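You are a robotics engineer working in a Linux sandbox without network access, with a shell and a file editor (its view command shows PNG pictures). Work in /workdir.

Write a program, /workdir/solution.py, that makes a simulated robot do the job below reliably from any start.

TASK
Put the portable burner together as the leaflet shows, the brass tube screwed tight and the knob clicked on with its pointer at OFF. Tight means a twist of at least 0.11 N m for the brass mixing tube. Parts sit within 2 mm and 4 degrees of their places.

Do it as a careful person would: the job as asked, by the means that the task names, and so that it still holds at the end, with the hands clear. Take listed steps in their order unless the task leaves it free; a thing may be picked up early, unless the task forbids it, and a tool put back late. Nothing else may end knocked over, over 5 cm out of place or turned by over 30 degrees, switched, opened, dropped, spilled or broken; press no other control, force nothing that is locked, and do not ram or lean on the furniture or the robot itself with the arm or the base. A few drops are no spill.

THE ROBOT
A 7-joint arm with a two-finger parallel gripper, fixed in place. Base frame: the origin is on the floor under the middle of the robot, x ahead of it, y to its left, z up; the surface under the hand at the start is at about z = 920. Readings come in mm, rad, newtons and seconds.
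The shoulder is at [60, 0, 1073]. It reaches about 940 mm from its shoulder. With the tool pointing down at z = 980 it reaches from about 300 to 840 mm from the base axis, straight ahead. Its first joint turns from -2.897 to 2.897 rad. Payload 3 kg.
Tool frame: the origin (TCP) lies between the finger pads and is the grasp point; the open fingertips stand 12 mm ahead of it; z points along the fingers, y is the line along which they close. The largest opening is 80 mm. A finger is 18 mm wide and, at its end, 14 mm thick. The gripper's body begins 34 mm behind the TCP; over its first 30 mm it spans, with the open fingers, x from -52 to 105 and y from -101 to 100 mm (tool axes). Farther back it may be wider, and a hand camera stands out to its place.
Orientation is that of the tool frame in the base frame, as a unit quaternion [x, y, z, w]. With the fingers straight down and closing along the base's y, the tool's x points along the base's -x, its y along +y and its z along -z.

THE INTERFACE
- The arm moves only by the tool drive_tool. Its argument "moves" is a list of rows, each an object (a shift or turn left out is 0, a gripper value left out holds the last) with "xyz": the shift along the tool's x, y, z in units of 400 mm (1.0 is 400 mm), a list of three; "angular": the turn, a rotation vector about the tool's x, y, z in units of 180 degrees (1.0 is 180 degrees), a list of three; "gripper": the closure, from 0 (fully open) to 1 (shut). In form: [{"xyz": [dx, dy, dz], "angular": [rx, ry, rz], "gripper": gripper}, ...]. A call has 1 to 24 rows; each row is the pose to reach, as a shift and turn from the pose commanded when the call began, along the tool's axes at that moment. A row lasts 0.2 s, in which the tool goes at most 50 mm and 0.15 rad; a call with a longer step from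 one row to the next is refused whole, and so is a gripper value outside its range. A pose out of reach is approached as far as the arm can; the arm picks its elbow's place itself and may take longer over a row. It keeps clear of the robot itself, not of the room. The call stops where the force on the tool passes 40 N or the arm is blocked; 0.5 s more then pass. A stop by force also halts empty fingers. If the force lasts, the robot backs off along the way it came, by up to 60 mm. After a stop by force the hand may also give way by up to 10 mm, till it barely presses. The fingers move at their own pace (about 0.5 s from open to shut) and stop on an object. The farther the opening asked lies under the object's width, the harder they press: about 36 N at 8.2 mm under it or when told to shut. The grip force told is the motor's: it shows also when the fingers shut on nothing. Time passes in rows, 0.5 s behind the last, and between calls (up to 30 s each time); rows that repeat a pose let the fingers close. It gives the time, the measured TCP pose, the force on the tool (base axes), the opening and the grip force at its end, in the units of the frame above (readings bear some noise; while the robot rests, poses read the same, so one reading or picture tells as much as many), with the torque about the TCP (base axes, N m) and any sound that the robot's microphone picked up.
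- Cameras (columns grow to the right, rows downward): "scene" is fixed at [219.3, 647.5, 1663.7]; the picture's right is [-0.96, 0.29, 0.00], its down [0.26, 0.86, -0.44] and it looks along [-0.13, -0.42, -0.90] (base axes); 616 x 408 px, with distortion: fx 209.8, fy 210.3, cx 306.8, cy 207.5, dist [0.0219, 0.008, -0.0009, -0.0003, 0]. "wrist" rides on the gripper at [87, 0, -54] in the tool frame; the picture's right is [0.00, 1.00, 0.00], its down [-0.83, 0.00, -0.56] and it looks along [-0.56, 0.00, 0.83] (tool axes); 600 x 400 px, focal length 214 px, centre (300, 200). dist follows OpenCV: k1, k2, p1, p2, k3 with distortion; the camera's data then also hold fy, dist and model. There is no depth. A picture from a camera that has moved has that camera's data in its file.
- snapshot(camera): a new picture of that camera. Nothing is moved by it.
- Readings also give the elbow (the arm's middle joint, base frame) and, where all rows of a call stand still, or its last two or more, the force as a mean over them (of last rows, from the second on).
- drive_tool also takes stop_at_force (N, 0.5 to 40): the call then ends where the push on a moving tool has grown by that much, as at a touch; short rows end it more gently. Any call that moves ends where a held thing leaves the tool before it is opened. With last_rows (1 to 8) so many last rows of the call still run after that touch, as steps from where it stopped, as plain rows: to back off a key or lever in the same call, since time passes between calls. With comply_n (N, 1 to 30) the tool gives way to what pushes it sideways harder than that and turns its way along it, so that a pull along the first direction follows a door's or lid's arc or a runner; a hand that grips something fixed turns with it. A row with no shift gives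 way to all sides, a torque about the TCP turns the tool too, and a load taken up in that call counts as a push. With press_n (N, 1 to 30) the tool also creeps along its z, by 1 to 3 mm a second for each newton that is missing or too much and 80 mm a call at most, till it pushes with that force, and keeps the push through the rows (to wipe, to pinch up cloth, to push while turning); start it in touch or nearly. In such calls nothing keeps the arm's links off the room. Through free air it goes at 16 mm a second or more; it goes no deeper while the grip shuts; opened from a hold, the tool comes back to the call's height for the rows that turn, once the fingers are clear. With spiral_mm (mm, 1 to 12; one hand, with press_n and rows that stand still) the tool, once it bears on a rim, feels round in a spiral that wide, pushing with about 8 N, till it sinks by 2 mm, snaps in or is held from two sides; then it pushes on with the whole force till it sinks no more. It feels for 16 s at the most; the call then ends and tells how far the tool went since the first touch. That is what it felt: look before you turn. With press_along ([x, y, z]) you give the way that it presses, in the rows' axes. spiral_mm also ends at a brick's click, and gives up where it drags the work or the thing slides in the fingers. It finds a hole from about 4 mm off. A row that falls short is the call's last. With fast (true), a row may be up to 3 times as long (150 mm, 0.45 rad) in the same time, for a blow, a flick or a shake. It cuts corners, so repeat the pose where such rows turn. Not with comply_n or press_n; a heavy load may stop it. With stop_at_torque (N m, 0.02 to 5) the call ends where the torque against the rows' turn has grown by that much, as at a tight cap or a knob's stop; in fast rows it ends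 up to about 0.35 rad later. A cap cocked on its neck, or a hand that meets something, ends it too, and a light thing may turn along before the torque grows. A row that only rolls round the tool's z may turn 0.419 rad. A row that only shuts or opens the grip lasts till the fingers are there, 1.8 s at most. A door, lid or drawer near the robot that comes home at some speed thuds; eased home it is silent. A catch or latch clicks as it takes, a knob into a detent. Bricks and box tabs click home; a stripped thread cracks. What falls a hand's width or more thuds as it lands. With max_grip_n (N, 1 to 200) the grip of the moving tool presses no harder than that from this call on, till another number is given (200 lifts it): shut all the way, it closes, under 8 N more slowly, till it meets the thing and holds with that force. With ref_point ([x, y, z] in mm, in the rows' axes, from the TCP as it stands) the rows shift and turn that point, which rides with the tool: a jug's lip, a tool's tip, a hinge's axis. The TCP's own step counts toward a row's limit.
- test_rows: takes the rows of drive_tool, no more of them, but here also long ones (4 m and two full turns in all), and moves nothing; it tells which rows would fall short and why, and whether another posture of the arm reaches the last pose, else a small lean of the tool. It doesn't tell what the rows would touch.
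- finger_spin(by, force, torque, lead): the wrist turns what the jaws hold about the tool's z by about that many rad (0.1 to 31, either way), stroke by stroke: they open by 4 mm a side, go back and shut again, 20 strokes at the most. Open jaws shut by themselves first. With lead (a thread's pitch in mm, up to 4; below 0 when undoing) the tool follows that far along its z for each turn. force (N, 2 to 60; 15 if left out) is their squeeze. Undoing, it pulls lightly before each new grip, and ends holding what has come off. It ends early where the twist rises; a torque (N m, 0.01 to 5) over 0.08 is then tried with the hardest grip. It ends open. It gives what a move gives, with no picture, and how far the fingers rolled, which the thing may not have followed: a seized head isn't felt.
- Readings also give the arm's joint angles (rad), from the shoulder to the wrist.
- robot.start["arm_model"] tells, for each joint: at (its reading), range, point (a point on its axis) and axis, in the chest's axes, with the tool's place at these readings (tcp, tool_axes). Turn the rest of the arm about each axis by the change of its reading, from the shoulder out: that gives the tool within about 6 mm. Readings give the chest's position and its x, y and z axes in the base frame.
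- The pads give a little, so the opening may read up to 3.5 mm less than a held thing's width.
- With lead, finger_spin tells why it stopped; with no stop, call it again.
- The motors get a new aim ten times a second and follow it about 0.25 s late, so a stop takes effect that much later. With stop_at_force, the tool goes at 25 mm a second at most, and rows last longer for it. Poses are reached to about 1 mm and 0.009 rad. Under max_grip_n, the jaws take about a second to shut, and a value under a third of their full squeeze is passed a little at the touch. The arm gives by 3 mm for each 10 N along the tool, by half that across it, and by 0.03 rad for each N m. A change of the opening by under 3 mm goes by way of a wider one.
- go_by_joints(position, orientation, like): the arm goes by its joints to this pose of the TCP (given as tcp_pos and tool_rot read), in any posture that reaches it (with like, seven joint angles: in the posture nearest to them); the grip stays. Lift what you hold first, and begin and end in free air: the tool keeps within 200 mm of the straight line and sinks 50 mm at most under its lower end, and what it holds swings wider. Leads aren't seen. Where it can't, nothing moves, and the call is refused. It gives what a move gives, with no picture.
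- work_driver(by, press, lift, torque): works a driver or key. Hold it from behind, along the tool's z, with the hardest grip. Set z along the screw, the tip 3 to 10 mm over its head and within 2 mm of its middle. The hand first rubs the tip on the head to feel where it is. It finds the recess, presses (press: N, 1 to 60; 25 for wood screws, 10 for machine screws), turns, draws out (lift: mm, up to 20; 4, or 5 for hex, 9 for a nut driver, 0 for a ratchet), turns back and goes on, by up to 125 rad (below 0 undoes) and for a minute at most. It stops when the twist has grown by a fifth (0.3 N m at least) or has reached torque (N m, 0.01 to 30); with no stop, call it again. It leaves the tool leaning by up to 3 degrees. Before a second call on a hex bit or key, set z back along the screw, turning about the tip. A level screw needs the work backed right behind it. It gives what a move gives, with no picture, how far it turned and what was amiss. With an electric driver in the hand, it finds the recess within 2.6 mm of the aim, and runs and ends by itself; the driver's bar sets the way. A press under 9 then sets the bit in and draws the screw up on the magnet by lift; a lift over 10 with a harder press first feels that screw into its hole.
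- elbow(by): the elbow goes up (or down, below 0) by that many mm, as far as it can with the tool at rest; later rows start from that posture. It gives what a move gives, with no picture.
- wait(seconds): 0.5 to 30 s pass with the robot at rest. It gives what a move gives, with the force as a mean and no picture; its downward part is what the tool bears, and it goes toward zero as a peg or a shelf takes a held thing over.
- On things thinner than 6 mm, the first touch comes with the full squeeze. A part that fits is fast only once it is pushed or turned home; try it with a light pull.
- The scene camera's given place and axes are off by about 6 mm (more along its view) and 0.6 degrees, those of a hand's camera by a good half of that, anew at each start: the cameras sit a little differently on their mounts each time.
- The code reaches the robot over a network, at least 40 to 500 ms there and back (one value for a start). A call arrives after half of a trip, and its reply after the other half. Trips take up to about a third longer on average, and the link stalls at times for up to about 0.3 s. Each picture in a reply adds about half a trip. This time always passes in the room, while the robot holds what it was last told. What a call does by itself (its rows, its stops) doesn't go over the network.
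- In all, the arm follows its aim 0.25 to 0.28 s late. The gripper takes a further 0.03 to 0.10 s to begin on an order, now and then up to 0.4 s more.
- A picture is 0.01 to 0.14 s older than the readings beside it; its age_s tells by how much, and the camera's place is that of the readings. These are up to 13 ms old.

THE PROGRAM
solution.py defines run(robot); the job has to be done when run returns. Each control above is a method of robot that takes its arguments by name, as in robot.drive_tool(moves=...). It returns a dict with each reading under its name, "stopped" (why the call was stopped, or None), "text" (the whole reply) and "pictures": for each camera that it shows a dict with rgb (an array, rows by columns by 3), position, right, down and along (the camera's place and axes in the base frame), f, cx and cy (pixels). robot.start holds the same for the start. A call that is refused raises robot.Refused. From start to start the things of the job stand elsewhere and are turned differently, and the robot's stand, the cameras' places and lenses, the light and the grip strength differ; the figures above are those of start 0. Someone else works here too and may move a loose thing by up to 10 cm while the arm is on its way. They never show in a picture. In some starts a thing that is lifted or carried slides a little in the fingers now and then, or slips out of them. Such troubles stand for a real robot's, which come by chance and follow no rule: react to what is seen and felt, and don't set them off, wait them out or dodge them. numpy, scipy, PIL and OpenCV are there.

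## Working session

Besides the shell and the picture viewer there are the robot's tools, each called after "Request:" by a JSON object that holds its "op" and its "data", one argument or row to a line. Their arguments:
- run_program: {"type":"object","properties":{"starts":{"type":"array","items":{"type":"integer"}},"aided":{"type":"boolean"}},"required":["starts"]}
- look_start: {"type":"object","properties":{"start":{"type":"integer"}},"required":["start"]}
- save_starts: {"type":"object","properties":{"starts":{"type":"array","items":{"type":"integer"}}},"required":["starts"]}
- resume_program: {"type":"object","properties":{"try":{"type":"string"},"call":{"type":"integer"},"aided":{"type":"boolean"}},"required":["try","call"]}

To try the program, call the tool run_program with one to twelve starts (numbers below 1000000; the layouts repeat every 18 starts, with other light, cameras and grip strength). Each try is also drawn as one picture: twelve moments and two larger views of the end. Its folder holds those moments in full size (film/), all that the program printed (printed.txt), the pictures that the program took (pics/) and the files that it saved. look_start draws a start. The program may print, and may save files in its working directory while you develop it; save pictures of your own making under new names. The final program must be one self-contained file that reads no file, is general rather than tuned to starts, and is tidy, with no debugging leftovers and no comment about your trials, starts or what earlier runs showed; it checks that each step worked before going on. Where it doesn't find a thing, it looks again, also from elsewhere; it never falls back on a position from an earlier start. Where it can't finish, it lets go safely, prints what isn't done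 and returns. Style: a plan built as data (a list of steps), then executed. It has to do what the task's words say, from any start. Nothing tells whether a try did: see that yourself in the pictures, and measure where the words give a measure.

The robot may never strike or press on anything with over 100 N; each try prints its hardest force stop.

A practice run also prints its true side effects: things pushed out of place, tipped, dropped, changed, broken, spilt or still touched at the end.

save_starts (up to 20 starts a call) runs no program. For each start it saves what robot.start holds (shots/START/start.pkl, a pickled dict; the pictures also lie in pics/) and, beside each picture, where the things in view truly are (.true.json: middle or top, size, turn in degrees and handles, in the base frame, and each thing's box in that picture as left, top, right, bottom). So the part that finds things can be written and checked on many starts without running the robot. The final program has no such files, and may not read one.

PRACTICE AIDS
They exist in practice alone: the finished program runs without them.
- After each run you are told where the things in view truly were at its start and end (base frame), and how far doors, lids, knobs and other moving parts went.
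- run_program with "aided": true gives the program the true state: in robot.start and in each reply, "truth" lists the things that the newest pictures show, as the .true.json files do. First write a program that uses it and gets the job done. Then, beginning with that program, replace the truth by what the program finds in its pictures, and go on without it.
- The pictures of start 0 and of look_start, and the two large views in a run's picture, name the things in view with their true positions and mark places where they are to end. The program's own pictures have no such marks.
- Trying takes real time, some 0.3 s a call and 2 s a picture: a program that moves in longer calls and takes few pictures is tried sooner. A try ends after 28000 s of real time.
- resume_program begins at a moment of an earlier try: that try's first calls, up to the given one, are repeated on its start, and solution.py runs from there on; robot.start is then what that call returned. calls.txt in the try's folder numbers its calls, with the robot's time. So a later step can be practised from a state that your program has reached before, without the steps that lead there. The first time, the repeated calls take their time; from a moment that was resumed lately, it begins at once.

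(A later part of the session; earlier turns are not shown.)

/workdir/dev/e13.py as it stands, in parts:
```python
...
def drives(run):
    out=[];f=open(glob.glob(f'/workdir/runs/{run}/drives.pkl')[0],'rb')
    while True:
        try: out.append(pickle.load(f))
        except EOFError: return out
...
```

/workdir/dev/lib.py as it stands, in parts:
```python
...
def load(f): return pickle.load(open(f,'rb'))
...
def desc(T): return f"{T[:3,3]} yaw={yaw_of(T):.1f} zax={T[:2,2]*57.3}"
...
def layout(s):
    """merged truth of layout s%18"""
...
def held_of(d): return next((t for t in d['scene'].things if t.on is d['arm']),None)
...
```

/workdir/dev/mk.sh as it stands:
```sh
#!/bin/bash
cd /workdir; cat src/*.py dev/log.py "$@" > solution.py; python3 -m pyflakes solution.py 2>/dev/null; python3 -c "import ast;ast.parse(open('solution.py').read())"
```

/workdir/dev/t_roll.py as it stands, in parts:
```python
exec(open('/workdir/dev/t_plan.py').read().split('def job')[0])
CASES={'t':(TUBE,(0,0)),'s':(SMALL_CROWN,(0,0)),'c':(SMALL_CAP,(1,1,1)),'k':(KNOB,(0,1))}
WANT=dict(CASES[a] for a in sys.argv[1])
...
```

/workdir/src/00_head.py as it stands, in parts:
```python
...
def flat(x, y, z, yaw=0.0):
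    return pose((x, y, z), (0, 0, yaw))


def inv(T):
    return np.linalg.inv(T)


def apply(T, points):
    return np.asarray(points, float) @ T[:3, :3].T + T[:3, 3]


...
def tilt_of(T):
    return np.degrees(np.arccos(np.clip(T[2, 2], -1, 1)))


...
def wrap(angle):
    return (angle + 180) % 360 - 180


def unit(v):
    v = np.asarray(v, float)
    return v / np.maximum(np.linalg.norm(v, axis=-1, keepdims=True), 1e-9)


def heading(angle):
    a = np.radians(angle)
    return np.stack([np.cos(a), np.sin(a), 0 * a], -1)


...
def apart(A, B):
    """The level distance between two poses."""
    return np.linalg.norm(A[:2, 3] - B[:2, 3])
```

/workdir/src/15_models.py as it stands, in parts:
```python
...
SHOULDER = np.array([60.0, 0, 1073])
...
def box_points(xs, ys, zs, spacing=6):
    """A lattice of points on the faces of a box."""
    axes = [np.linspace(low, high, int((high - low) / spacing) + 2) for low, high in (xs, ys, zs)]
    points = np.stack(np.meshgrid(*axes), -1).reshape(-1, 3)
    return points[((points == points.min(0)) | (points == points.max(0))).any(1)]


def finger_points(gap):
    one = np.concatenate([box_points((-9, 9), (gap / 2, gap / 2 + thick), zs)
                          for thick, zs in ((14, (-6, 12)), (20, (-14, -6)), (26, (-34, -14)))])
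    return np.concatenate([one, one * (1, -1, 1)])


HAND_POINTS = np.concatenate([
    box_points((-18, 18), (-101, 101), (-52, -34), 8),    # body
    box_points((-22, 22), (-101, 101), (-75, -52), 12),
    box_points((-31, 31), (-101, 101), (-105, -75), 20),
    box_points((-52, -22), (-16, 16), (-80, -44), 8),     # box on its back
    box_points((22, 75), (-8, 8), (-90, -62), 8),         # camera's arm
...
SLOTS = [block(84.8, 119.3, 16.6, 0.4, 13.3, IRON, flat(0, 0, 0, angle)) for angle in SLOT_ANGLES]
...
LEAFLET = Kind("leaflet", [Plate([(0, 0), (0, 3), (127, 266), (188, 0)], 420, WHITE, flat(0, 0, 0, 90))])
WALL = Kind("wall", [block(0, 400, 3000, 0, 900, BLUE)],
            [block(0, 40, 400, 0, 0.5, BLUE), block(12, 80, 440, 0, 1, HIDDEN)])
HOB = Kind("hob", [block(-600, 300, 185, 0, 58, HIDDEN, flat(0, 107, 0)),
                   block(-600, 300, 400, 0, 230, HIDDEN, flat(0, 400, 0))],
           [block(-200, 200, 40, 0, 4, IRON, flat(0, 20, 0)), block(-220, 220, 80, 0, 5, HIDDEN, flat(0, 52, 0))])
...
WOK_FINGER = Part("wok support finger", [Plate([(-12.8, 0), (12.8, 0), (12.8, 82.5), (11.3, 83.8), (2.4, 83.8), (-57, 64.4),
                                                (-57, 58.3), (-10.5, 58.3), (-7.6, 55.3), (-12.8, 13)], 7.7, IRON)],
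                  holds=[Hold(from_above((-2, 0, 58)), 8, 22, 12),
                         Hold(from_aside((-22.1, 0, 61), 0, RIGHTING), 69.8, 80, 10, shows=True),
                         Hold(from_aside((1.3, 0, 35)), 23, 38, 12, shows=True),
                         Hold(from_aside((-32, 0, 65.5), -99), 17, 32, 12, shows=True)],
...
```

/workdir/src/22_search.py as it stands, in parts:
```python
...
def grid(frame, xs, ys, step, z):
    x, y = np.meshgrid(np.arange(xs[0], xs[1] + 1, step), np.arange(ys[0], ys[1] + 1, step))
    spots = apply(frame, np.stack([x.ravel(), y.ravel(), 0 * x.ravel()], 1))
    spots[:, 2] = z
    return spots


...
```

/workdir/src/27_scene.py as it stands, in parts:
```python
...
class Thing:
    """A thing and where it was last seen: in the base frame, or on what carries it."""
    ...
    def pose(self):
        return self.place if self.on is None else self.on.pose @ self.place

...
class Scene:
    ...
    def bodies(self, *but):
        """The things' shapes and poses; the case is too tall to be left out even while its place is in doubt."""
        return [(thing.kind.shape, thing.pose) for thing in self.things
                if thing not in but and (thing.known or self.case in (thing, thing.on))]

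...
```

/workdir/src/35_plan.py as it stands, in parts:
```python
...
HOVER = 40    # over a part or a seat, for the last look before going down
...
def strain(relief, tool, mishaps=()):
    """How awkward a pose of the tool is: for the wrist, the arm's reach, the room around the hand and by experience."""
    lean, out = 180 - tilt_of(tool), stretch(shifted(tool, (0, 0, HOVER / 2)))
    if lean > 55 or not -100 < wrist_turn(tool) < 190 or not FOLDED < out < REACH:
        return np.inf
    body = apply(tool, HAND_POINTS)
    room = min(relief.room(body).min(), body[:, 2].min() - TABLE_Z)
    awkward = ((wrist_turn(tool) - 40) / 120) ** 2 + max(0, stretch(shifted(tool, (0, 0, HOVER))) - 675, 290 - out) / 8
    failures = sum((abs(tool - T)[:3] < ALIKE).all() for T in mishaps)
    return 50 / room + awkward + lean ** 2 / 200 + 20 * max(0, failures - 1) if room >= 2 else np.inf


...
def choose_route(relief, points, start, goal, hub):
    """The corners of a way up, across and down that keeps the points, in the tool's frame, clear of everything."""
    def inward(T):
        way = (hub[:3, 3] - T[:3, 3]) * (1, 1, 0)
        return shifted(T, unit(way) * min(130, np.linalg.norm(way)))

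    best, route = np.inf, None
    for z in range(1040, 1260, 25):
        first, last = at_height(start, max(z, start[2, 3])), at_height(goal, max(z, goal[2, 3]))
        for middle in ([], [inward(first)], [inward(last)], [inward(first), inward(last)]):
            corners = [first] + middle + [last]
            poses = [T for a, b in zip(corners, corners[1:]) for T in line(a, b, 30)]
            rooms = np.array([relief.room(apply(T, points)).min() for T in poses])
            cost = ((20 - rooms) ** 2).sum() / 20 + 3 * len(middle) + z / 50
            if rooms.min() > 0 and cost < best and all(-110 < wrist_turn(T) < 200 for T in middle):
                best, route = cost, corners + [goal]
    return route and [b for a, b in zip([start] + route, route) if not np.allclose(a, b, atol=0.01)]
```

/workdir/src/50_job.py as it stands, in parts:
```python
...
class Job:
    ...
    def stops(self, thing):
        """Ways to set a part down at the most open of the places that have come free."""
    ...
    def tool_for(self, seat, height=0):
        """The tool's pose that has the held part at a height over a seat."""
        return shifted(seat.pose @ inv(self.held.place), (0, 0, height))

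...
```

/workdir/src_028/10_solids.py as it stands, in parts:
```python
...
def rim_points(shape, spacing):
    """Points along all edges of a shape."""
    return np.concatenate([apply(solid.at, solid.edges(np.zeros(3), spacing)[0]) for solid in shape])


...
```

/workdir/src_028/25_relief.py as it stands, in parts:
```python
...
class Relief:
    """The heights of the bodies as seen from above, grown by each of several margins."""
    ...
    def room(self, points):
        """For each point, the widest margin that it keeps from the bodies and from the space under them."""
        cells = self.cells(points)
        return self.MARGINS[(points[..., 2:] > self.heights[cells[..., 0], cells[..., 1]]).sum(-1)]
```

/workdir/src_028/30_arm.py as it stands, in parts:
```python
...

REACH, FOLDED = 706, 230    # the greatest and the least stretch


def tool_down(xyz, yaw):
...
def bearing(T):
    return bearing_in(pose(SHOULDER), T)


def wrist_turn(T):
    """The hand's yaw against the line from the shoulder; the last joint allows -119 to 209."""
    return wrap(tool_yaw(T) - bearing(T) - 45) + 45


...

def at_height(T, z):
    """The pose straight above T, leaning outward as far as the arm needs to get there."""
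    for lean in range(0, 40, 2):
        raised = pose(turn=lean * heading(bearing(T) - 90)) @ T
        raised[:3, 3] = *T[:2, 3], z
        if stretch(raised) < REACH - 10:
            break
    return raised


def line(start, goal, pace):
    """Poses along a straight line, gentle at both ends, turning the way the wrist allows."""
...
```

```bash
cd /workdir; export OMP_NUM_THREADS=1 OPENBLAS_NUM_THREADS=1; for s in 0 1 2 13; do echo "#### $s"; grep -B5 -m1 -E "SETBACK.*(stopped|slipped)" runs/029_start$s/log.txt | cut -c1-200; done; cat > /tmp/a.py <<'E'
exec(open('/workdir/dev/lib.py').read())
for f in sorted(glob.glob('/workdir/runs/02[5-9]_*/drives.pkl')):
    F=open(f,'rb'); low=[]
    while True:
        try: n,k,r=pickle.load(F)
        except EOFError: break
        T=pose(r['tcp_pos']); T[:3,:3]=Rotation.from_quat(r['tool_rot']).as_matrix()
        way=unit(apply(inv(T),r['elbow'])*(1,1,0)); W=apply(T,88*way+(0,0,-210)); W2=apply(T,88*unit(apply(inv(T),SHOULDER)*(1,1,0))+(0,0,-210))
        low.append((round(W[2]-920),round(W2[2]-920),round(180-tilt_of(T)),W[:2].round().tolist(),round(r['elbow'][2]),round(np.linalg.norm(W-r['elbow'])),(r['stopped'] or '')[:70]))
        if r['stopped'] and ('blocked' in r['stopped'] or '40 N' in r['stopped']): print('   !!',f[14:-11],low[-1])
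    if min(low)[0]<125: print(f[14:-11],min(low))
E
python3 /tmp/a.py
```

```text
#### 0
 53  134.8 drive_ travel<bring_over n4  p=[ 426.    10.5 1065.7] F=[-0.2  0.  -0.1] gap=36.5 q3=-0.1 
 54  140.4 drive_ travel<bring_over n24  p=[ 442.9 -192.6 1064.8] F=[ 0.8  0.  -2. ] gap=36.5 q3=0.6 
 55  144.2 drive_ travel<bring_over n14  p=[ 450.2 -289.  1065.2] F=[0.4 0.8 0.3] gap=36.5 q3=0.4 
 56  146.2 drive_ travel<bring_over n6  p=[ 450.9 -289.5  978.6] F=[-0.3  0.1 -0.5] gap=0.0 q3=0.4 
 57 look bring_over<run
SETBACK ('it has slipped from the fingers',)
#### 1
 51  135.2 drive_ travel<bring_over n20  p=[ 361.5 -278.4 1040.2] F=[-0.4  0.4 -0.8] gap=36.7 q3=-1.1 
 52  136.9 drive_ travel<bring_over n5  p=[ 362.6 -278.9  978.3] F=[ 0.8 -0.5  0.2] gap=36.7 q3=-1.1 
 53 look bring_over<run
    hold [15.7  0.  14.6] lean [-46.6  -0. ] TRUE-me [  6.   -3.7 -24.2] yaw 57 tilt 104
 54  139.3 drive_ run<<module> n6  p=[ 364.1 -275.5  963.6] F=[-0.1 -0.2 -0.3] gap=36.7 q3=-1.0 the wrist leant on something, up to 81 N | stops so far: 1 | stopped in row 6: the arm was blocked (hand
SETBACK ('stopped in row 6: the arm was blocked (hand on something outside)',)
#### 2
 55  142.2 drive_ travel<bring_over n12  p=[ 376.8 -213.9 1040.3] F=[ 0.  -0.5 -0.4] gap=36.3 q3=-0.9 
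 56  144.1 drive_ travel<bring_over n5  p=[ 375.9 -214.6  979.5] F=[-0.4 -0.2 -1.4] gap=36.3 q3=-1.1 
 57 look bring_over<run
    hold [16.4  0.  15.2] lean [-46.6  -0. ] TRUE-me [  0.1   7.5 -27.7] yaw -175 tilt 104
 58  147.3 drive_ run<<module> n7  p=[ 381.3 -213.6  964.3] F=[11.7  6.1 -1. ] gap=36.4 q3=-1.2 stops so far: 1, the hardest at 40 N | stopped in row 7: the force on the tool passed its limit at 40 N 
SETBACK ('stopped in row 7: the force on the tool passed its limit at 40 N (the readings are from after the stop)',)
#### 13
 71  150.7 drive_ draw_up<pick_up n6 {'stop_at_force': 12} p=[ 475.   -79.  1019.5] F=[ 1.  -0.2 -0.3] gap=36.9 q3=-0.2 
 72  152.6 drive_ travel<bring_over n4  p=[ 474.6  -78.9 1063.8] F=[ 0.1 -0.1 -0.5] gap=36.9 q3=-0.2 
 73  158.1 drive_ travel<bring_over n24  p=[ 708.6 -303.  1066.1] F=[-0.3 -0.2 -0.7] gap=36.9 q3=-0.1 
 74  159.9 drive_ travel<bring_over n6  p=[ 739.3 -331.4 1065.3] F=[-0.5  0.  -0.1] gap=36.9 q3=0.1 
 75  162.3 drive_ travel<bring_over n6  p=[ 746.5 -328.8 1026.5] F=[-0.6  0.4 -0.9] gap=36.9 q3=0.0 the forearm leant on something, up to 51 N | hardest press of base, trunk or arm so far: 48 N | stop
SETBACK ('stopped in row 5: the arm was blocked (forearm on something outside)',)
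027_start0 (124, 124, 40, [407.0, -252.0], 1339, 387, '')
   !! 029_start1 (202, 207, 65, [522.0, -317.0], 1280, 390, 'stopped in row 6: the arm was blocked (hand on something outside); the')
   !! 029_start13 (170, 170, 51, [546.0, -241.0], 1312, 390, 'stopped in row 5: the arm was blocked (forearm on something outside); ')
   !! 029_start2 (188, 136, 65, [322.0, -47.0], 1345, 396, 'stopped in row 7: the force on the tool passed its limit at 40 N (the ')
029_start2 (124, 123, 40, [304.0, -159.0], 1383, 390, '')
   !! 029_start5 (141, 140, 41, [482.0, -192.0], 1336, 388, 'stopped in row 12: the arm was blocked (forearm on something outside);')
```

```bash
cd /workdir; export OMP_NUM_THREADS=1 OPENBLAS_NUM_THREADS=1; grep -B4 -A5 "forearm" runs/029_start5/log.txt | cut -c1-260; grep -l -E "leant|blocked" runs/0*/log.txt | tr '\n' ' '; python3 - <<'E'
import pickle
d=pickle.load(open('/workdir/shots/5/start.pkl','rb')); print(d['arm_model']); print(d['chest position'])
E
```

```text
263  600.2 drive_ travel<bring_over n5  p=[ 660.8 -277.5  981. ] F=[-0.2 -0.3 -1.7] gap=34.3 q3=-0.5 
264 look bring_over<touch_down
    hold [-10.5  -0.   16.7] lean [36.9 -0. ] TRUE-me [-0.5  0.3 -0.5] yaw 45 tilt 0
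265  602.9 drive_ touch_down<put_aside n8 {'stop_at_force': 4} p=[ 659.  -278.6  955.9] F=[-0.3  0.  -0.1] gap=34.3 q3=-0.4 
266  606.7 drive_ touch_down<put_aside n14 {'stop_at_force': 4} p=[ 662.3 -283.   956.2] F=[ 0.3 -0.6 -0.3] gap=34.3 q3=-0.4 the forearm leant on something, up to 55 N | hardest press of base, trunk or arm so far: 55 N | stops so far: 1 | stopped in row 12: th
267  608.6 drive_ press<put_aside n6 {'press_n': 5} p=[ 662.  -283.9  944.1] F=[ 0.5 -0.1 -0.9] gap=34.3 q3=-0.4 hardest press of base, trunk or arm so far: 55 N | stops so far: 1
268  610.0 drive_ open_to<let_go n1  p=[ 662.1 -283.5  944.2] F=[ 0.9  0.8 -0.1] gap=43.1 q3=-0.4 hardest press of base, trunk or arm so far: 55 N | stops so far: 1
269  612.1 drive_ withdraw<put_aside n7  p=[ 662.  -283.   984.1] F=[-0.5 -0.6  0.5] gap=43.1 q3=-0.4 hardest press of base, trunk or arm so far: 55 N | stops so far: 1
270  614.1 drive_ travel<look_at n4  p=[ 663.  -282.9 1039.6] F=[-0.2 -0.6 -0.2] gap=43.1 q3=-0.3 hardest press of base, trunk or arm so far: 55 N | stops so far: 1
271  619.7 drive_ travel<look_at n24  p=[ 645.3 -249.7 1039.7] F=[ 0.   0.3 -0.4] gap=43.1 q3=-0.7 hardest press of base, trunk or arm so far: 55 N | stops so far: 1
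runs/029_start1/log.txt runs/029_start13/log.txt runs/029_start5/log.txt {'at': [-0.51836, -0.58015, -0.13561, 2.2698, -0.0747, 1.44793, -0.62256], 'range': [[-2.86234, 2.86234], [-1.72788, 1.72788], [-2.86234, 2.86234], [0.10472, 3.03687], [-2.86234, 2.86234], [-0.57596, 3.12414], [-3.64774, 2.07694]], 'point': [[60.0, 0.0, 0.0], [60.0, 0.0, 0.0], [-90.5, 85.8, 264.3], [-36.6, 42.3, 309.1], [277.5, -190.9, 343.8], [277.5, -190.9, 343.8], [349.0, -242.3, 236.8]], 'axis': [[0.0, 0.0, 1.0], [0.4954, 0.8686, 0.0], [-0.4762, 0.2716, 0.8363], [0.5891, 0.8046, 0.0741], [0.8061, -0.579, -0.1224], [0.5833, 0.8122, 0.0001], [0.0002, -0.0001, -1.0]], 'slides': [False, False, False, False, False, False, False], 'tcp': [349.0, -242.3, 136.8], 'tool_axes': [[-1.0, 0.0003, -0.0002], [0.0003, 1.0, -0.0001], [0.0002, -0.0001, -1.0]]}
[-0.1, -0.0, 1072.9]
```

```bash
cd /workdir; export OMP_NUM_THREADS=1 OPENBLAS_NUM_THREADS=1; cat > dev/t_fore.py <<'E'
exec(open('/workdir/dev/lib.py').read())
AM=load('/workdir/shots/5/start.pkl')['arm_model']
def fk(q):
    T=pose((0,0,1073)); out=[]
    for a,p,ax,qq in zip(AM['at'],AM['point'],AM['axis'],q):
        out.append((apply(T,p),T[:3,:3]@ax)); T=T@pose(p)@pose(turn=np.degrees(qq-a)*np.array(ax))@pose(np.negative(p))
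    return out
def drives(run):
    F=open(f'/workdir/runs/{run}/drives.pkl','rb')
    while True:
        try: n,k,r=pickle.load(F)
        except EOFError: return
        T=pose(r['tcp_pos']); T[:3,:3]=Rotation.from_quat(r['tool_rot']).as_matrix(); yield T,r
if __name__=='__main__':
  for run in sorted(glob.glob('/workdir/runs/02[2-9]_*')):
    run=run.split('/')[-1]
    if not glob.glob(f'/workdir/runs/{run}/drives.pkl'): continue
    s=int(run.split('start')[1]); L=layout(s); P=None
    for T,r in drives(run):
        if 180-tilt_of(T)<30 or T[2,3]>1040: continue
        if P is None:
            P=[apply(L['portable burner case'],np.concatenate([box_points((-118,118),(-148,110),(-1,0)),rim_points(SLOTS,5)]))]
            if run[:3] in ('027','029'): P+=[apply(W,rim_points(WOK_FINGER.shape,4)) for W in L['wok']]
            P=np.concatenate(P+[grid(flat(0,0,0),(200,900),(-600,800),15,920)])
        J=fk(r['joint angles']); W,a6=J[5]; a5=J[4][1]; Fr=pose(W); Fr[:3,:3]=np.c_[np.cross(a6,a5),a6,a5]
        Q=apply(inv(Fr),P); d=[np.linalg.norm(Q-(0,y,0),axis=1) for y in (-80,0,80)]
        hit='forearm leant' in r['text']
        if hit or min(x.min() for x in d)<70: print(run,'HIT' if hit else '   ',round(180-tilt_of(T)),[round(x.min()) for x in d],Q[np.min(d,0).argmin()].round(),'a6',a6.round(2),'q3 %.1f'%r['joint angles'][2])
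E
python3 dev/t_fore.py | awk '{k=$1 $2; if (c[k]++<2) print}' | head -40
```

```text
029_start13 HIT 51 [94, 94, 63] [55. 88. 30.] a6 [ 0.27  0.95 -0.19] q3 0.0
029_start5     40 [174, 128, 64] [ 25. 118.  46.] a6 [ 0.14  0.93 -0.34] q3 -0.4
029_start5 HIT 41 [173, 131, 65] [ 25. 122.  42.] a6 [ 0.14  0.93 -0.34] q3 -0.4
029_start5     41 [161, 124, 53] [ 17. 120.  32.] a6 [ 0.13  0.93 -0.35] q3 -0.4
029_start5     41 [162, 124, 54] [ 17. 120.  32.] a6 [ 0.13  0.93 -0.35] q3 -0.4
```

```bash
cd /workdir; export OMP_NUM_THREADS=1 OPENBLAS_NUM_THREADS=1; cat > /tmp/a.py <<'E'
__name__='x'; exec(open('/workdir/dev/t_fore.py').read())
def predict(T,slope=None):
    z=T[:3,2]; back=apply(T,(0,0,-210)); fore=unit(back-SHOULDER)
    for _ in range(3):
        side=unit(np.cross(fore,z)); W=back-88*np.cross(z,side); way=W-SHOULDER; d=np.linalg.norm(way)
        s=np.degrees(np.arcsin(way[2]/d)-np.arccos(np.clip((393**2+d*d-327**2)/(2*393*d),-1,1)))-12 if slope is None else slope
        fore=unit(way*(1,1,0))*np.cos(np.radians(s))+(0,0,np.sin(np.radians(s)))
    return W,W+80*side
rows=[]
for run in sorted(glob.glob('/workdir/runs/02[2-9]_*/drives.pkl')):
    last=None
    for T,r in drives(run.split('/')[-2]):
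        if 180-tilt_of(T)<30 or T[2,3]>1010 or 180-tilt_of(T)>57: continue
        if last is not None and apart(last,T)<15: continue
        last=T; q=r['joint angles']; J=fk(q); W,a6=J[5]; B=W+80*a6
        lean=wrap(np.degrees(np.arctan2(-T[1,2],-T[0,2]))-bearing(T))
        rows.append([180-tilt_of(T),lean,np.hypot(T[0,3]-60,T[1,3]),q[2],q[4],q[5],W[2]-T[2,3],B[2]-T[2,3]]+[x for sl in (None,-30,-15) for x in (np.linalg.norm(predict(T,sl)[1]-B),predict(T,sl)[1][2]-B[2])])
R=np.array(rows); np.set_printoptions(precision=1)
print(len(R)); print(R[np.argsort(R[:,1])][::2])
E
python3 /tmp/a.py
```

```text
149
[[  45.1 -179.5  619.4 ...    6.1    8.6    6. ]
 [  45.3 -178.5  531.5 ... -133.   234.6 -132.7]
 [  44.4 -178.1  686.8 ...   23.    54.1   22.1]
 ...
 [  50.1  171.9  502.5 ...  -26.    63.7  -30.1]
 [  49.5  174.7  649.  ...  -53.2  189.7  -52.6]
 [  44.7  175.1  686.1 ...   12.8   68.5   14.7]]
```

```bash
cd /workdir; export OMP_NUM_THREADS=1 OPENBLAS_NUM_THREADS=1; sed -i '$d' /tmp/a.py; cat >> /tmp/a.py <<'E'
print('lean dir r q3 q5 q6 Wz Bz | err dz (model) | -30 | -15')
for r in R[np.argsort(R[:,1])][::3]: print(*[f'{x:4.1f}' if 3<=k<=5 else f'{x:4.0f}' for k,x in enumerate(r)])
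E
python3 /tmp/a.py
```

```text
lean dir r q3 q5 q6 Wz Bz | err dz (model) | -30 | -15
  45 -179  619  0.0 -0.1 -0.2   84   81    9    6    9    6    9    6
  40 -178  494  0.3 -0.4 -0.3  104   89   48   21   42   18   41   18
  40 -176  665  0.2  0.3 -0.1  105  121   44  -19   20   -8   24  -10
  45 -175  647  0.4  0.1 -0.2   85   98    4    4    3    1    7   -2
  40 -169  745  0.2  0.3  0.1  109  134   10   -3    8   -2   20   -9
  50 -164  689 -0.3  1.7  0.2  148  208   81  -49  104  -68  133  -93
  40 -153  568 -1.0  1.3  0.3  162  213   40  -18   75  -40   95  -54
  49 -145  473  0.2  1.6  0.5  164  219   19   -4   67  -29   99  -52
  49 -139  574 -0.3  1.5  0.6  164  219   15   -2   56  -22   88  -43
  54 -121  365 -0.1  1.2  0.9  164  215    5    1   34   -7   59  -18
  45 -110  438 -0.4  0.9  0.9  179  227    3    2   23   -4   45  -13
  45 -108  345 -0.8  0.5  0.8  164  218   34   12   16    8    5    1
  45  -97  638  0.7  0.6  1.0  167  220   16    7   10    5   13   -2
  44  -94  701  0.2  0.7  1.2  173  225    4    2    8    3   14   -3
  42  -93  700  0.8  0.3  1.1  164  217   27   12   31   13   11    6
  40  -87  411  0.2  0.8  1.1  198  235    6    2   23   -0   40   -3
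  43  -85  628  1.1  0.1  1.1  165  218   41   14   39   14   20    9
  50  -84  298 -0.7  0.5  1.2  176  223   22    2    7    2   12    0
  50  -80  440 -0.3  0.8  1.4  184  224    5    2   19    2   38   -1
  45  -79  349 -0.8  0.5  1.2  186  230   20    3    6    2   11    0
  50  -74  297 -0.9  0.3  1.3  174  222   33    3   20    3    5    3
  40  -62  348  0.3  0.6  1.4  208  233    8    3   19    4   31    4
  45  -49  371  0.0  0.4  1.5  203  226    4    2   12    4   23    5
  40  -37  464  0.3  0.3  1.5  210  231    6    2    3    2    9    4
  45  -25  616  0.4  0.0  2.0  202  228   15   -1   22   -3   15   -1
  45    1  559  0.2 -0.1  2.0  209  212    9   -2    9   -2    9   -2
  40   30  587  0.2 -0.4  1.8  213  197    9   -3    6   -1   14   -6
  45   34  554  0.3 -0.5  1.8  206  189   13   -6   12   -5   21  -12
  40   40  564 -0.1 -0.3  1.6  207  182    4    4    5    5    8   -2
  40   42  603  0.5 -0.6  1.8  211  191   17   -8   14   -6   24  -12
  45   55  297  1.0 -0.1  1.4  190  149   37   28   28   22   17   14
  46   78  647  0.6 -1.0  1.6  190  150   18  -11   18  -11   37  -24
  45   90  687  0.3 -1.0  1.4  181  134   10   -5   10   -5   30  -19
  50   94  369  1.3 -0.0  0.9  141   81   76   58   57   42   37   27
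  40   95  581  1.0 -1.1  1.4  195  157   21  -11   34  -20   53  -31
  45   99  353  1.1 -0.2  0.8  157  101   59   42   41   29   22   16
  50  104  354  0.7 -0.7  0.9  166  112   22   19    3    2   21  -13
  45  106  432  1.3  0.1  0.7  140   84   81   52   60   37   39   23
  46  115  708  0.2 -1.1  1.0  167  113    9   -3   18   -9   43  -24
  40  123  662  1.1 -1.4  1.1  179  131   23  -10   41  -20   64  -30
  45  126  575 -0.3 -1.2  0.7  173  121    8   -3   41  -24   67  -38
  45  127  341  0.1 -1.1  0.8  170  118    6   -1   27  -14   49  -27
  45  129  575 -0.5 -1.2  0.6  171  120    8   -3   43  -25   70  -38
  45  133  340  0.0 -1.1  0.7  166  113    8   -2   31  -16   54  -28
  40  155  574 -0.2 -1.3  0.2  163  112   45  -16   83  -25  103  -27
  40  158  574  0.5 -1.5  0.2  164  113   60  -22   97  -29  114  -29
  40  169  632 -0.6 -0.7 -0.1  123   82   59    5   55    4   65    7
  45  170  521 -0.3 -2.2  0.1  186  142  112  -66  189  -73  193  -72
  50  172  502  0.3  0.5 -0.5   68   82  203    9   53  -26   64  -30
  50  175  702  0.2 -1.8  0.0  145   84  152  -33  162  -29  165  -27
```

```bash
cd /workdir; export OMP_NUM_THREADS=1 OPENBLAS_NUM_THREADS=1; cat > /tmp/a.py <<'E'
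__name__='x'; exec(open('/workdir/dev/t_fore.py').read())
d=sn('029_start1',53); S=d['scene']; t=held_of(d); T=list(drives('029_start1'))[-1][0]; d['arm'].pose=T
J=Job.__new__(Job); J.scene=S; J.case=S.case; J.vacated=[flat(351,-272,920)]; J.arm=d['arm']
R=Relief(S.bodies(t)); seats=[Thing(t.kind,s.pose@flat(0,0,0,a)) for s in J.stops(t) for a in t.kind.turns]
c=[strain(R,J.tool_for(s)) for s in seats]; s=seats[np.argmin(c)]; G=J.tool_for(s,HOVER); print(min(c),desc(s.pose),180-tilt_of(G),wrist_turn(G),wrist_turn(T))
P=np.concatenate([HAND_POINTS,finger_points(36),apply(t.place,t.kind.rim)])
for z in (1040,1140,1235):
    a,b=at_height(T,z),at_height(G,z); print(z,[int(R.room(apply(X,P)).min()) for X in line(a,b,30)])
print([(t.kind.name,t.pose[:2,3].round()) for t in S.things if t.known and t.kind in (WALL,HOB,LEAFLET)])
E
python3 /tmp/a.py
```

```text
4.60988612471986 [ 342.93 -272.    936.44] yaw=90.0 zax=[55.35 -0.  ] 20.540819781767 41.93396738850052 13.14368590580861
1040 [0, 6, 20, 20, 20, 20, 20, 20, 20, 20, 20]
1140 [0, 6, 20, 20, 20, 20, 20, 20, 20, 20, 20]
1235 [0, 6, 20, 20, 20, 20, 20, 20, 20, 20, 20]
[('wall', array([ 445., -428.])), ('hob', array([547., 471.])), ('leaflet', array([ 688., -116.]))]
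```

```bash
cd /workdir; export OMP_NUM_THREADS=1 OPENBLAS_NUM_THREADS=1; (python3 dev/t_plan.py > /tmp/plan_before.txt; python3 dev/t_plan.py f > /tmp/planf_before.txt); python3 - <<'E'
def sub(f,a,b,n=1):
    s=open(f).read(); assert s.count(a)==n,(f,a,s.count(a))
    open(f,'w').write(s.replace(a,b))
A='src/30_arm.py'
sub(A,'''def at_height(''','''def forearm_points(T):
    """The forearm's end, which bulges to the left and comes low when the hand leans that way or backward."""
    left = unit(np.cross(heading(bearing(T)) - (0, 0, 0.27), T[:3, 2]))
    wrist = apply(T, (0, 0, -210)) - 88 * np.cross(T[:3, 2], left)
    return np.concatenate([wrist + BOWL, wrist + 80 * left + BOWL])


def at_height(''')
sub(A,'''# the greatest and the least stretch
''','''# the greatest and the least stretch
BOWL = 72 * unit(box_points((-1, 1), (-1, 1), (-1, 0), 0.6) - (0, 0, 0.3))
''')
P='src/35_plan.py'
sub(P,"    body = apply(tool, HAND_POINTS)\n","    body = np.concatenate([apply(tool, HAND_POINTS), forearm_points(tool)])\n")
sub(P,'''            rooms = np.array([relief.room(apply(T, points)).min() for T in poses])
            cost = ((20 - rooms) ** 2).sum() / 20 + 3 * len(middle) + z / 50
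            if rooms.min() > 0 and cost''','''            rooms = np.array([relief.room(np.concatenate([apply(T, points), forearm_points(T)])).min() for T in poses])
            cost = ((20 - rooms) ** 2).sum() / 20 + 1000 * (rooms == 0).sum() + 3 * len(middle) + z / 50
            if rooms[2:].all() and cost''')
E
python3 dev/t_plan.py > /tmp/plan_after.txt; paste -d'\n' /tmp/plan_before.txt /tmp/plan_after.txt
```

```text
 0 22/0 15/0 14/0 9/0 8/0 8/0 10/0 9/0 10/0 10/10 10/5 11s
 0 22/0 15/0 14/0 9/0 8/0 8/0 10/0 9/0 10/0 10/10 10/5 14s
 1 24/10 15/0 14/0 9/0 15/0 8/0 10/0 9/0 10/0 9/0 18/5 11s
 1 24/10 15/0 14/0 9/0 15/0 8/0 10/0 9/0 10/0 9/0 18/5 13s
 2 24/10 15/0 14/0 9/0 8/0 8/0 10/0 9/0 10/0 9/0 12/5 10s
 2 24/10 15/0 14/0 9/0 8/0 8/0 10/0 9/0 10/0 9/0 12/5 14s
 3 22/0 15/0 14/0 9/0 8/0 9/5 9/0 10/0 9/0 11/5 21/20 12s
 3 22/0 15/0 14/0 9/0 8/0 9/5 9/0 10/0 9/0 11/5 21/20 16s
 4 22/0 15/0 14/0 13/15 13/5 15/5 9/0 9/0 10/0 8/0 28/0>11/5 26s
 4 22/0 15/0 14/0 13/15 13/5 15/5 9/0 9/0 10/0 8/0 28/0>11/5 35s
 5 22/5 15/0 14/0 9/0 8/0 8/0 9/0 10/0 10/5 16/15 16/5 10s
 5 22/5 15/0 14/0 9/0 8/0 8/0 9/0 10/0 10/5 16/15 16/5 13s
 6 23/10 15/0 14/0 12/15 10/5 9/0 9/0 9/0 10/0 8/0 11/10 10s
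 6 23/10 15/0 14/0 12/15 10/5 9/0 9/0 9/0 10/0 8/0 11/10 13s
 7 36/25 15/0 14/0 9/0 11/10 10/0 10/0 9/0 10/0 8/0 12/5 18s
 7 36/25 15/0 14/0 9/0 11/10 10/0 10/0 9/0 10/0 8/0 12/5 23s
 8 24/10 15/0 14/0 9/0 13/15 9/0 10/0 9/0 10/0 9/0 10/5 19s
 8 24/10 15/0 14/0 9/0 13/15 9/0 10/0 9/0 10/0 9/0 10/5 23s
 9 23/10 15/0 14/0 9/0 8/0 32/8*>8/0 9/0 9/0 10/0 8/0 10/5 27s
 9 23/10 15/0 14/0 9/0 8/0 32/8*>8/0 9/0 9/0 10/0 8/0 10/5 34s
10 22/0 15/0 14/0 9/0 8/0 9/0 9/0 9/0 10/0 9/5 12/10 13s
10 22/0 15/0 14/0 9/0 8/0 9/0 9/0 9/0 10/0 9/5 12/10 16s
11 23/10 15/0 14/0 9/0 8/0 11/10 9/0 9/0 10/0 8/0 11/0 11s
11 23/10 15/0 14/0 9/0 8/0 11/10 9/0 9/0 10/0 8/0 11/0 14s
12 26/0 15/0 14/0 9/0 8/0 8/0 10/0 9/0 10/0 12/10 11/0 22s
12 26/0 15/0 14/0 9/0 8/0 8/0 10/0 9/0 10/0 12/10 11/0 26s
13 22/0 15/0 14/0 9/0 9/0 9/0 10/0 9/0 10/0 8/0 10/5 11s
13 22/0 15/0 14/0 9/0 9/0 9/0 10/0 9/0 10/0 8/0 10/5 14s
14 24/10 15/0 14/0 9/0 8/0 12/5 9/0 9/0 10/0 8/0 15/0 11s
14 24/10 15/0 14/0 9/0 8/0 12/5 9/0 9/0 10/0 8/0 15/0 13s
15 23/10 15/0 14/0 9/0 10/15 12/10 10/0 9/0 10/0 9/0 11/5 13s
15 23/10 15/0 14/0 9/0 10/15 12/10 10/0 9/0 10/0 9/0 11/5 16s
16 22/0 15/0 14/0 9/0 8/0 12/15 10/0 9/0 10/0 8/0 13/0 11s
16 22/0 15/0 14/0 9/0 8/0 12/15 10/0 9/0 10/0 8/0 13/0 14s
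17 23/10 15/0 14/0 9/0 8/0 11/10 10/0 9/0 10/0 9/0 27/8*>10/5 28s
17 23/10 15/0 14/0 9/0 8/0 11/10 10/0 9/0 10/0 9/0 27/8*>10/5 33smultiprocessing.pool.RemoteTraceback: 
"""
Traceback (most recent call last):
  File "/workdir/dev/t_plan.py", line 29, in job
    o,t=chain(ts,seat); out.append(o); done.append(t); t.put(seat.pose,S.case)
        ~~~~~^^^^^^^^^
  File "/workdir/dev/t_plan.py", line 14, in chain
    t=g.thing; o+=f"{g.cost:.0f}/{180-tilt_of(g.tool()):.0f}"+'.*+'[t.kind.holds.index(g.hold)].strip('.')
                                                              ~~~~~^^^^^^^^^^^^^^^^^^^^^^^^^^^^
IndexError: string index out of range
"""

The above exception was the direct cause of the following exception:

Traceback (most recent call last):
  File "/workdir/dev/t_plan.py", line 35, in <module>
    for r in p.imap(job,[int(a) for a in sys.argv[1:] if a!='f'] or range(18,36)): print(r,flush=True)
             ~~~~~~^^^^^^^^^^^^^^^^^^^^^^^^^^^^^^^^^^^^^^^^^^^^^^^^^^^^^^^^^^^^^^
IndexError: string index out of range
```

```bash
cd /workdir; export OMP_NUM_THREADS=1 OPENBLAS_NUM_THREADS=1; sed -i "s/'\.\*+'\[/'.*+#'[/" dev/t_plan.py; timeout 575 python3 dev/t_plan.py f 18 19 20 21 22 23 24 25 26 27 | cut -d' ' -f1,2,8-
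```

```text
 0 8/0 t 59/0#>32/45* c 66/0+>36/45* c 53/0+>36/45* c 49/50* 10/5 30s
 1 8/0 c 78/0#>47/45*^8/0 c 30/40* c 40/45* c 60/20+>37/45* 18/5 27s
 2 8/0 t 56/0*>37/45* c 40/50* c 44/40* c 48/50* 12/5 25s
 3 9/5 t 53/0*>32/45* t 58/20#>37/45* t 65/0#>47/45*^9/0 t NONE 21/20 36s
 4 15/5 c 58/40* c 71/0#>47/45*^9/0 t 65/20+>36/45* c 66/0#>47/45*^8/0 28/0>11/5 54s
 5 8/0 c 45/45* t NONE c 56/0+>36/45* t 60/20+>37/45* 16/5 27s
 6 9/0 t 61/20#>35/40* c 66/0*>36/45* c 48/45* c 55/0#>36/45* 11/10 28s
 7 10/0 c 68/0+>36/45* c 51/45* c 78/0#>47/45*^9/0 c 39/45* 12/5 35s
 8 9/0 t 62/0*>31/45* c 64/0#>47/45*^8/0 c 74/20+>47/45*^9/0 c 104/20*>37/45* 10/5 40s
 9 32/8*>8/0 c 57/0#>31/45* c 78/0*>48/45*^9/0 t 61/20+>36/45* t NONE 10/5 48s
```

```bash
cd /workdir; export OMP_NUM_THREADS=1 OPENBLAS_NUM_THREADS=1; sed -i "s/'t':(TUBE,(0,0)),'s':(SMALL_CROWN,(0,0)),'c':(SMALL_CAP,(1,1,1)),'k':(KNOB,(0,1))/'t':(TUBE,(0,)),'s':(SMALL_CROWN,(0,)),'c':(SMALL_CAP,(1,)),'k':(KNOB,(1,))/" dev/t_roll.py; timeout 575 python3 dev/t_roll.py tsck 19 21 23 26 28 31
```

```text
 1 c97/10:10>77/50:40^24/10  c75/5:5>56/50:40^8/0  cF74/54:50~8/0  cF126/45:45>86/0:5>65/50:40^18/5 142s
 3 t94/10:0>75/45:45^22/0  t62/40:50^8/0  cF71/54:50~8/0  cF125/45:45>74/0:0>55/50:40^11/5 124s
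 5 c80/42:50^24/0  t59/40:50^8/0  cF71/54:50~8/0  tF123/45:45>76/25:0>53/50:40^10/5 95s
 8 t137/10:0>88/40:50^24/0  tNONE  cF74/54:50~8/0  tF122/45:45>75/0:0>54/50:40^11/5 109s
10 t101/0:0>85/40:50^24/0  t68/0:0>51/50:40^8/0  tF102/0:0v71/54:50~8/0  tF122/45:45>78/0:25>54/50:40^11/5 144s
13 c95/0:0>75/45:45^22/0  t80/20:0>55/50:40^8/0  tF102/0:0v72/54:50~8/0  tF123/45:45>78/20:0>53/50:40^11/5 146s
```

```bash
cd /workdir; dev/mk.sh; cp -r src src_030
```

```text
(no output)
```

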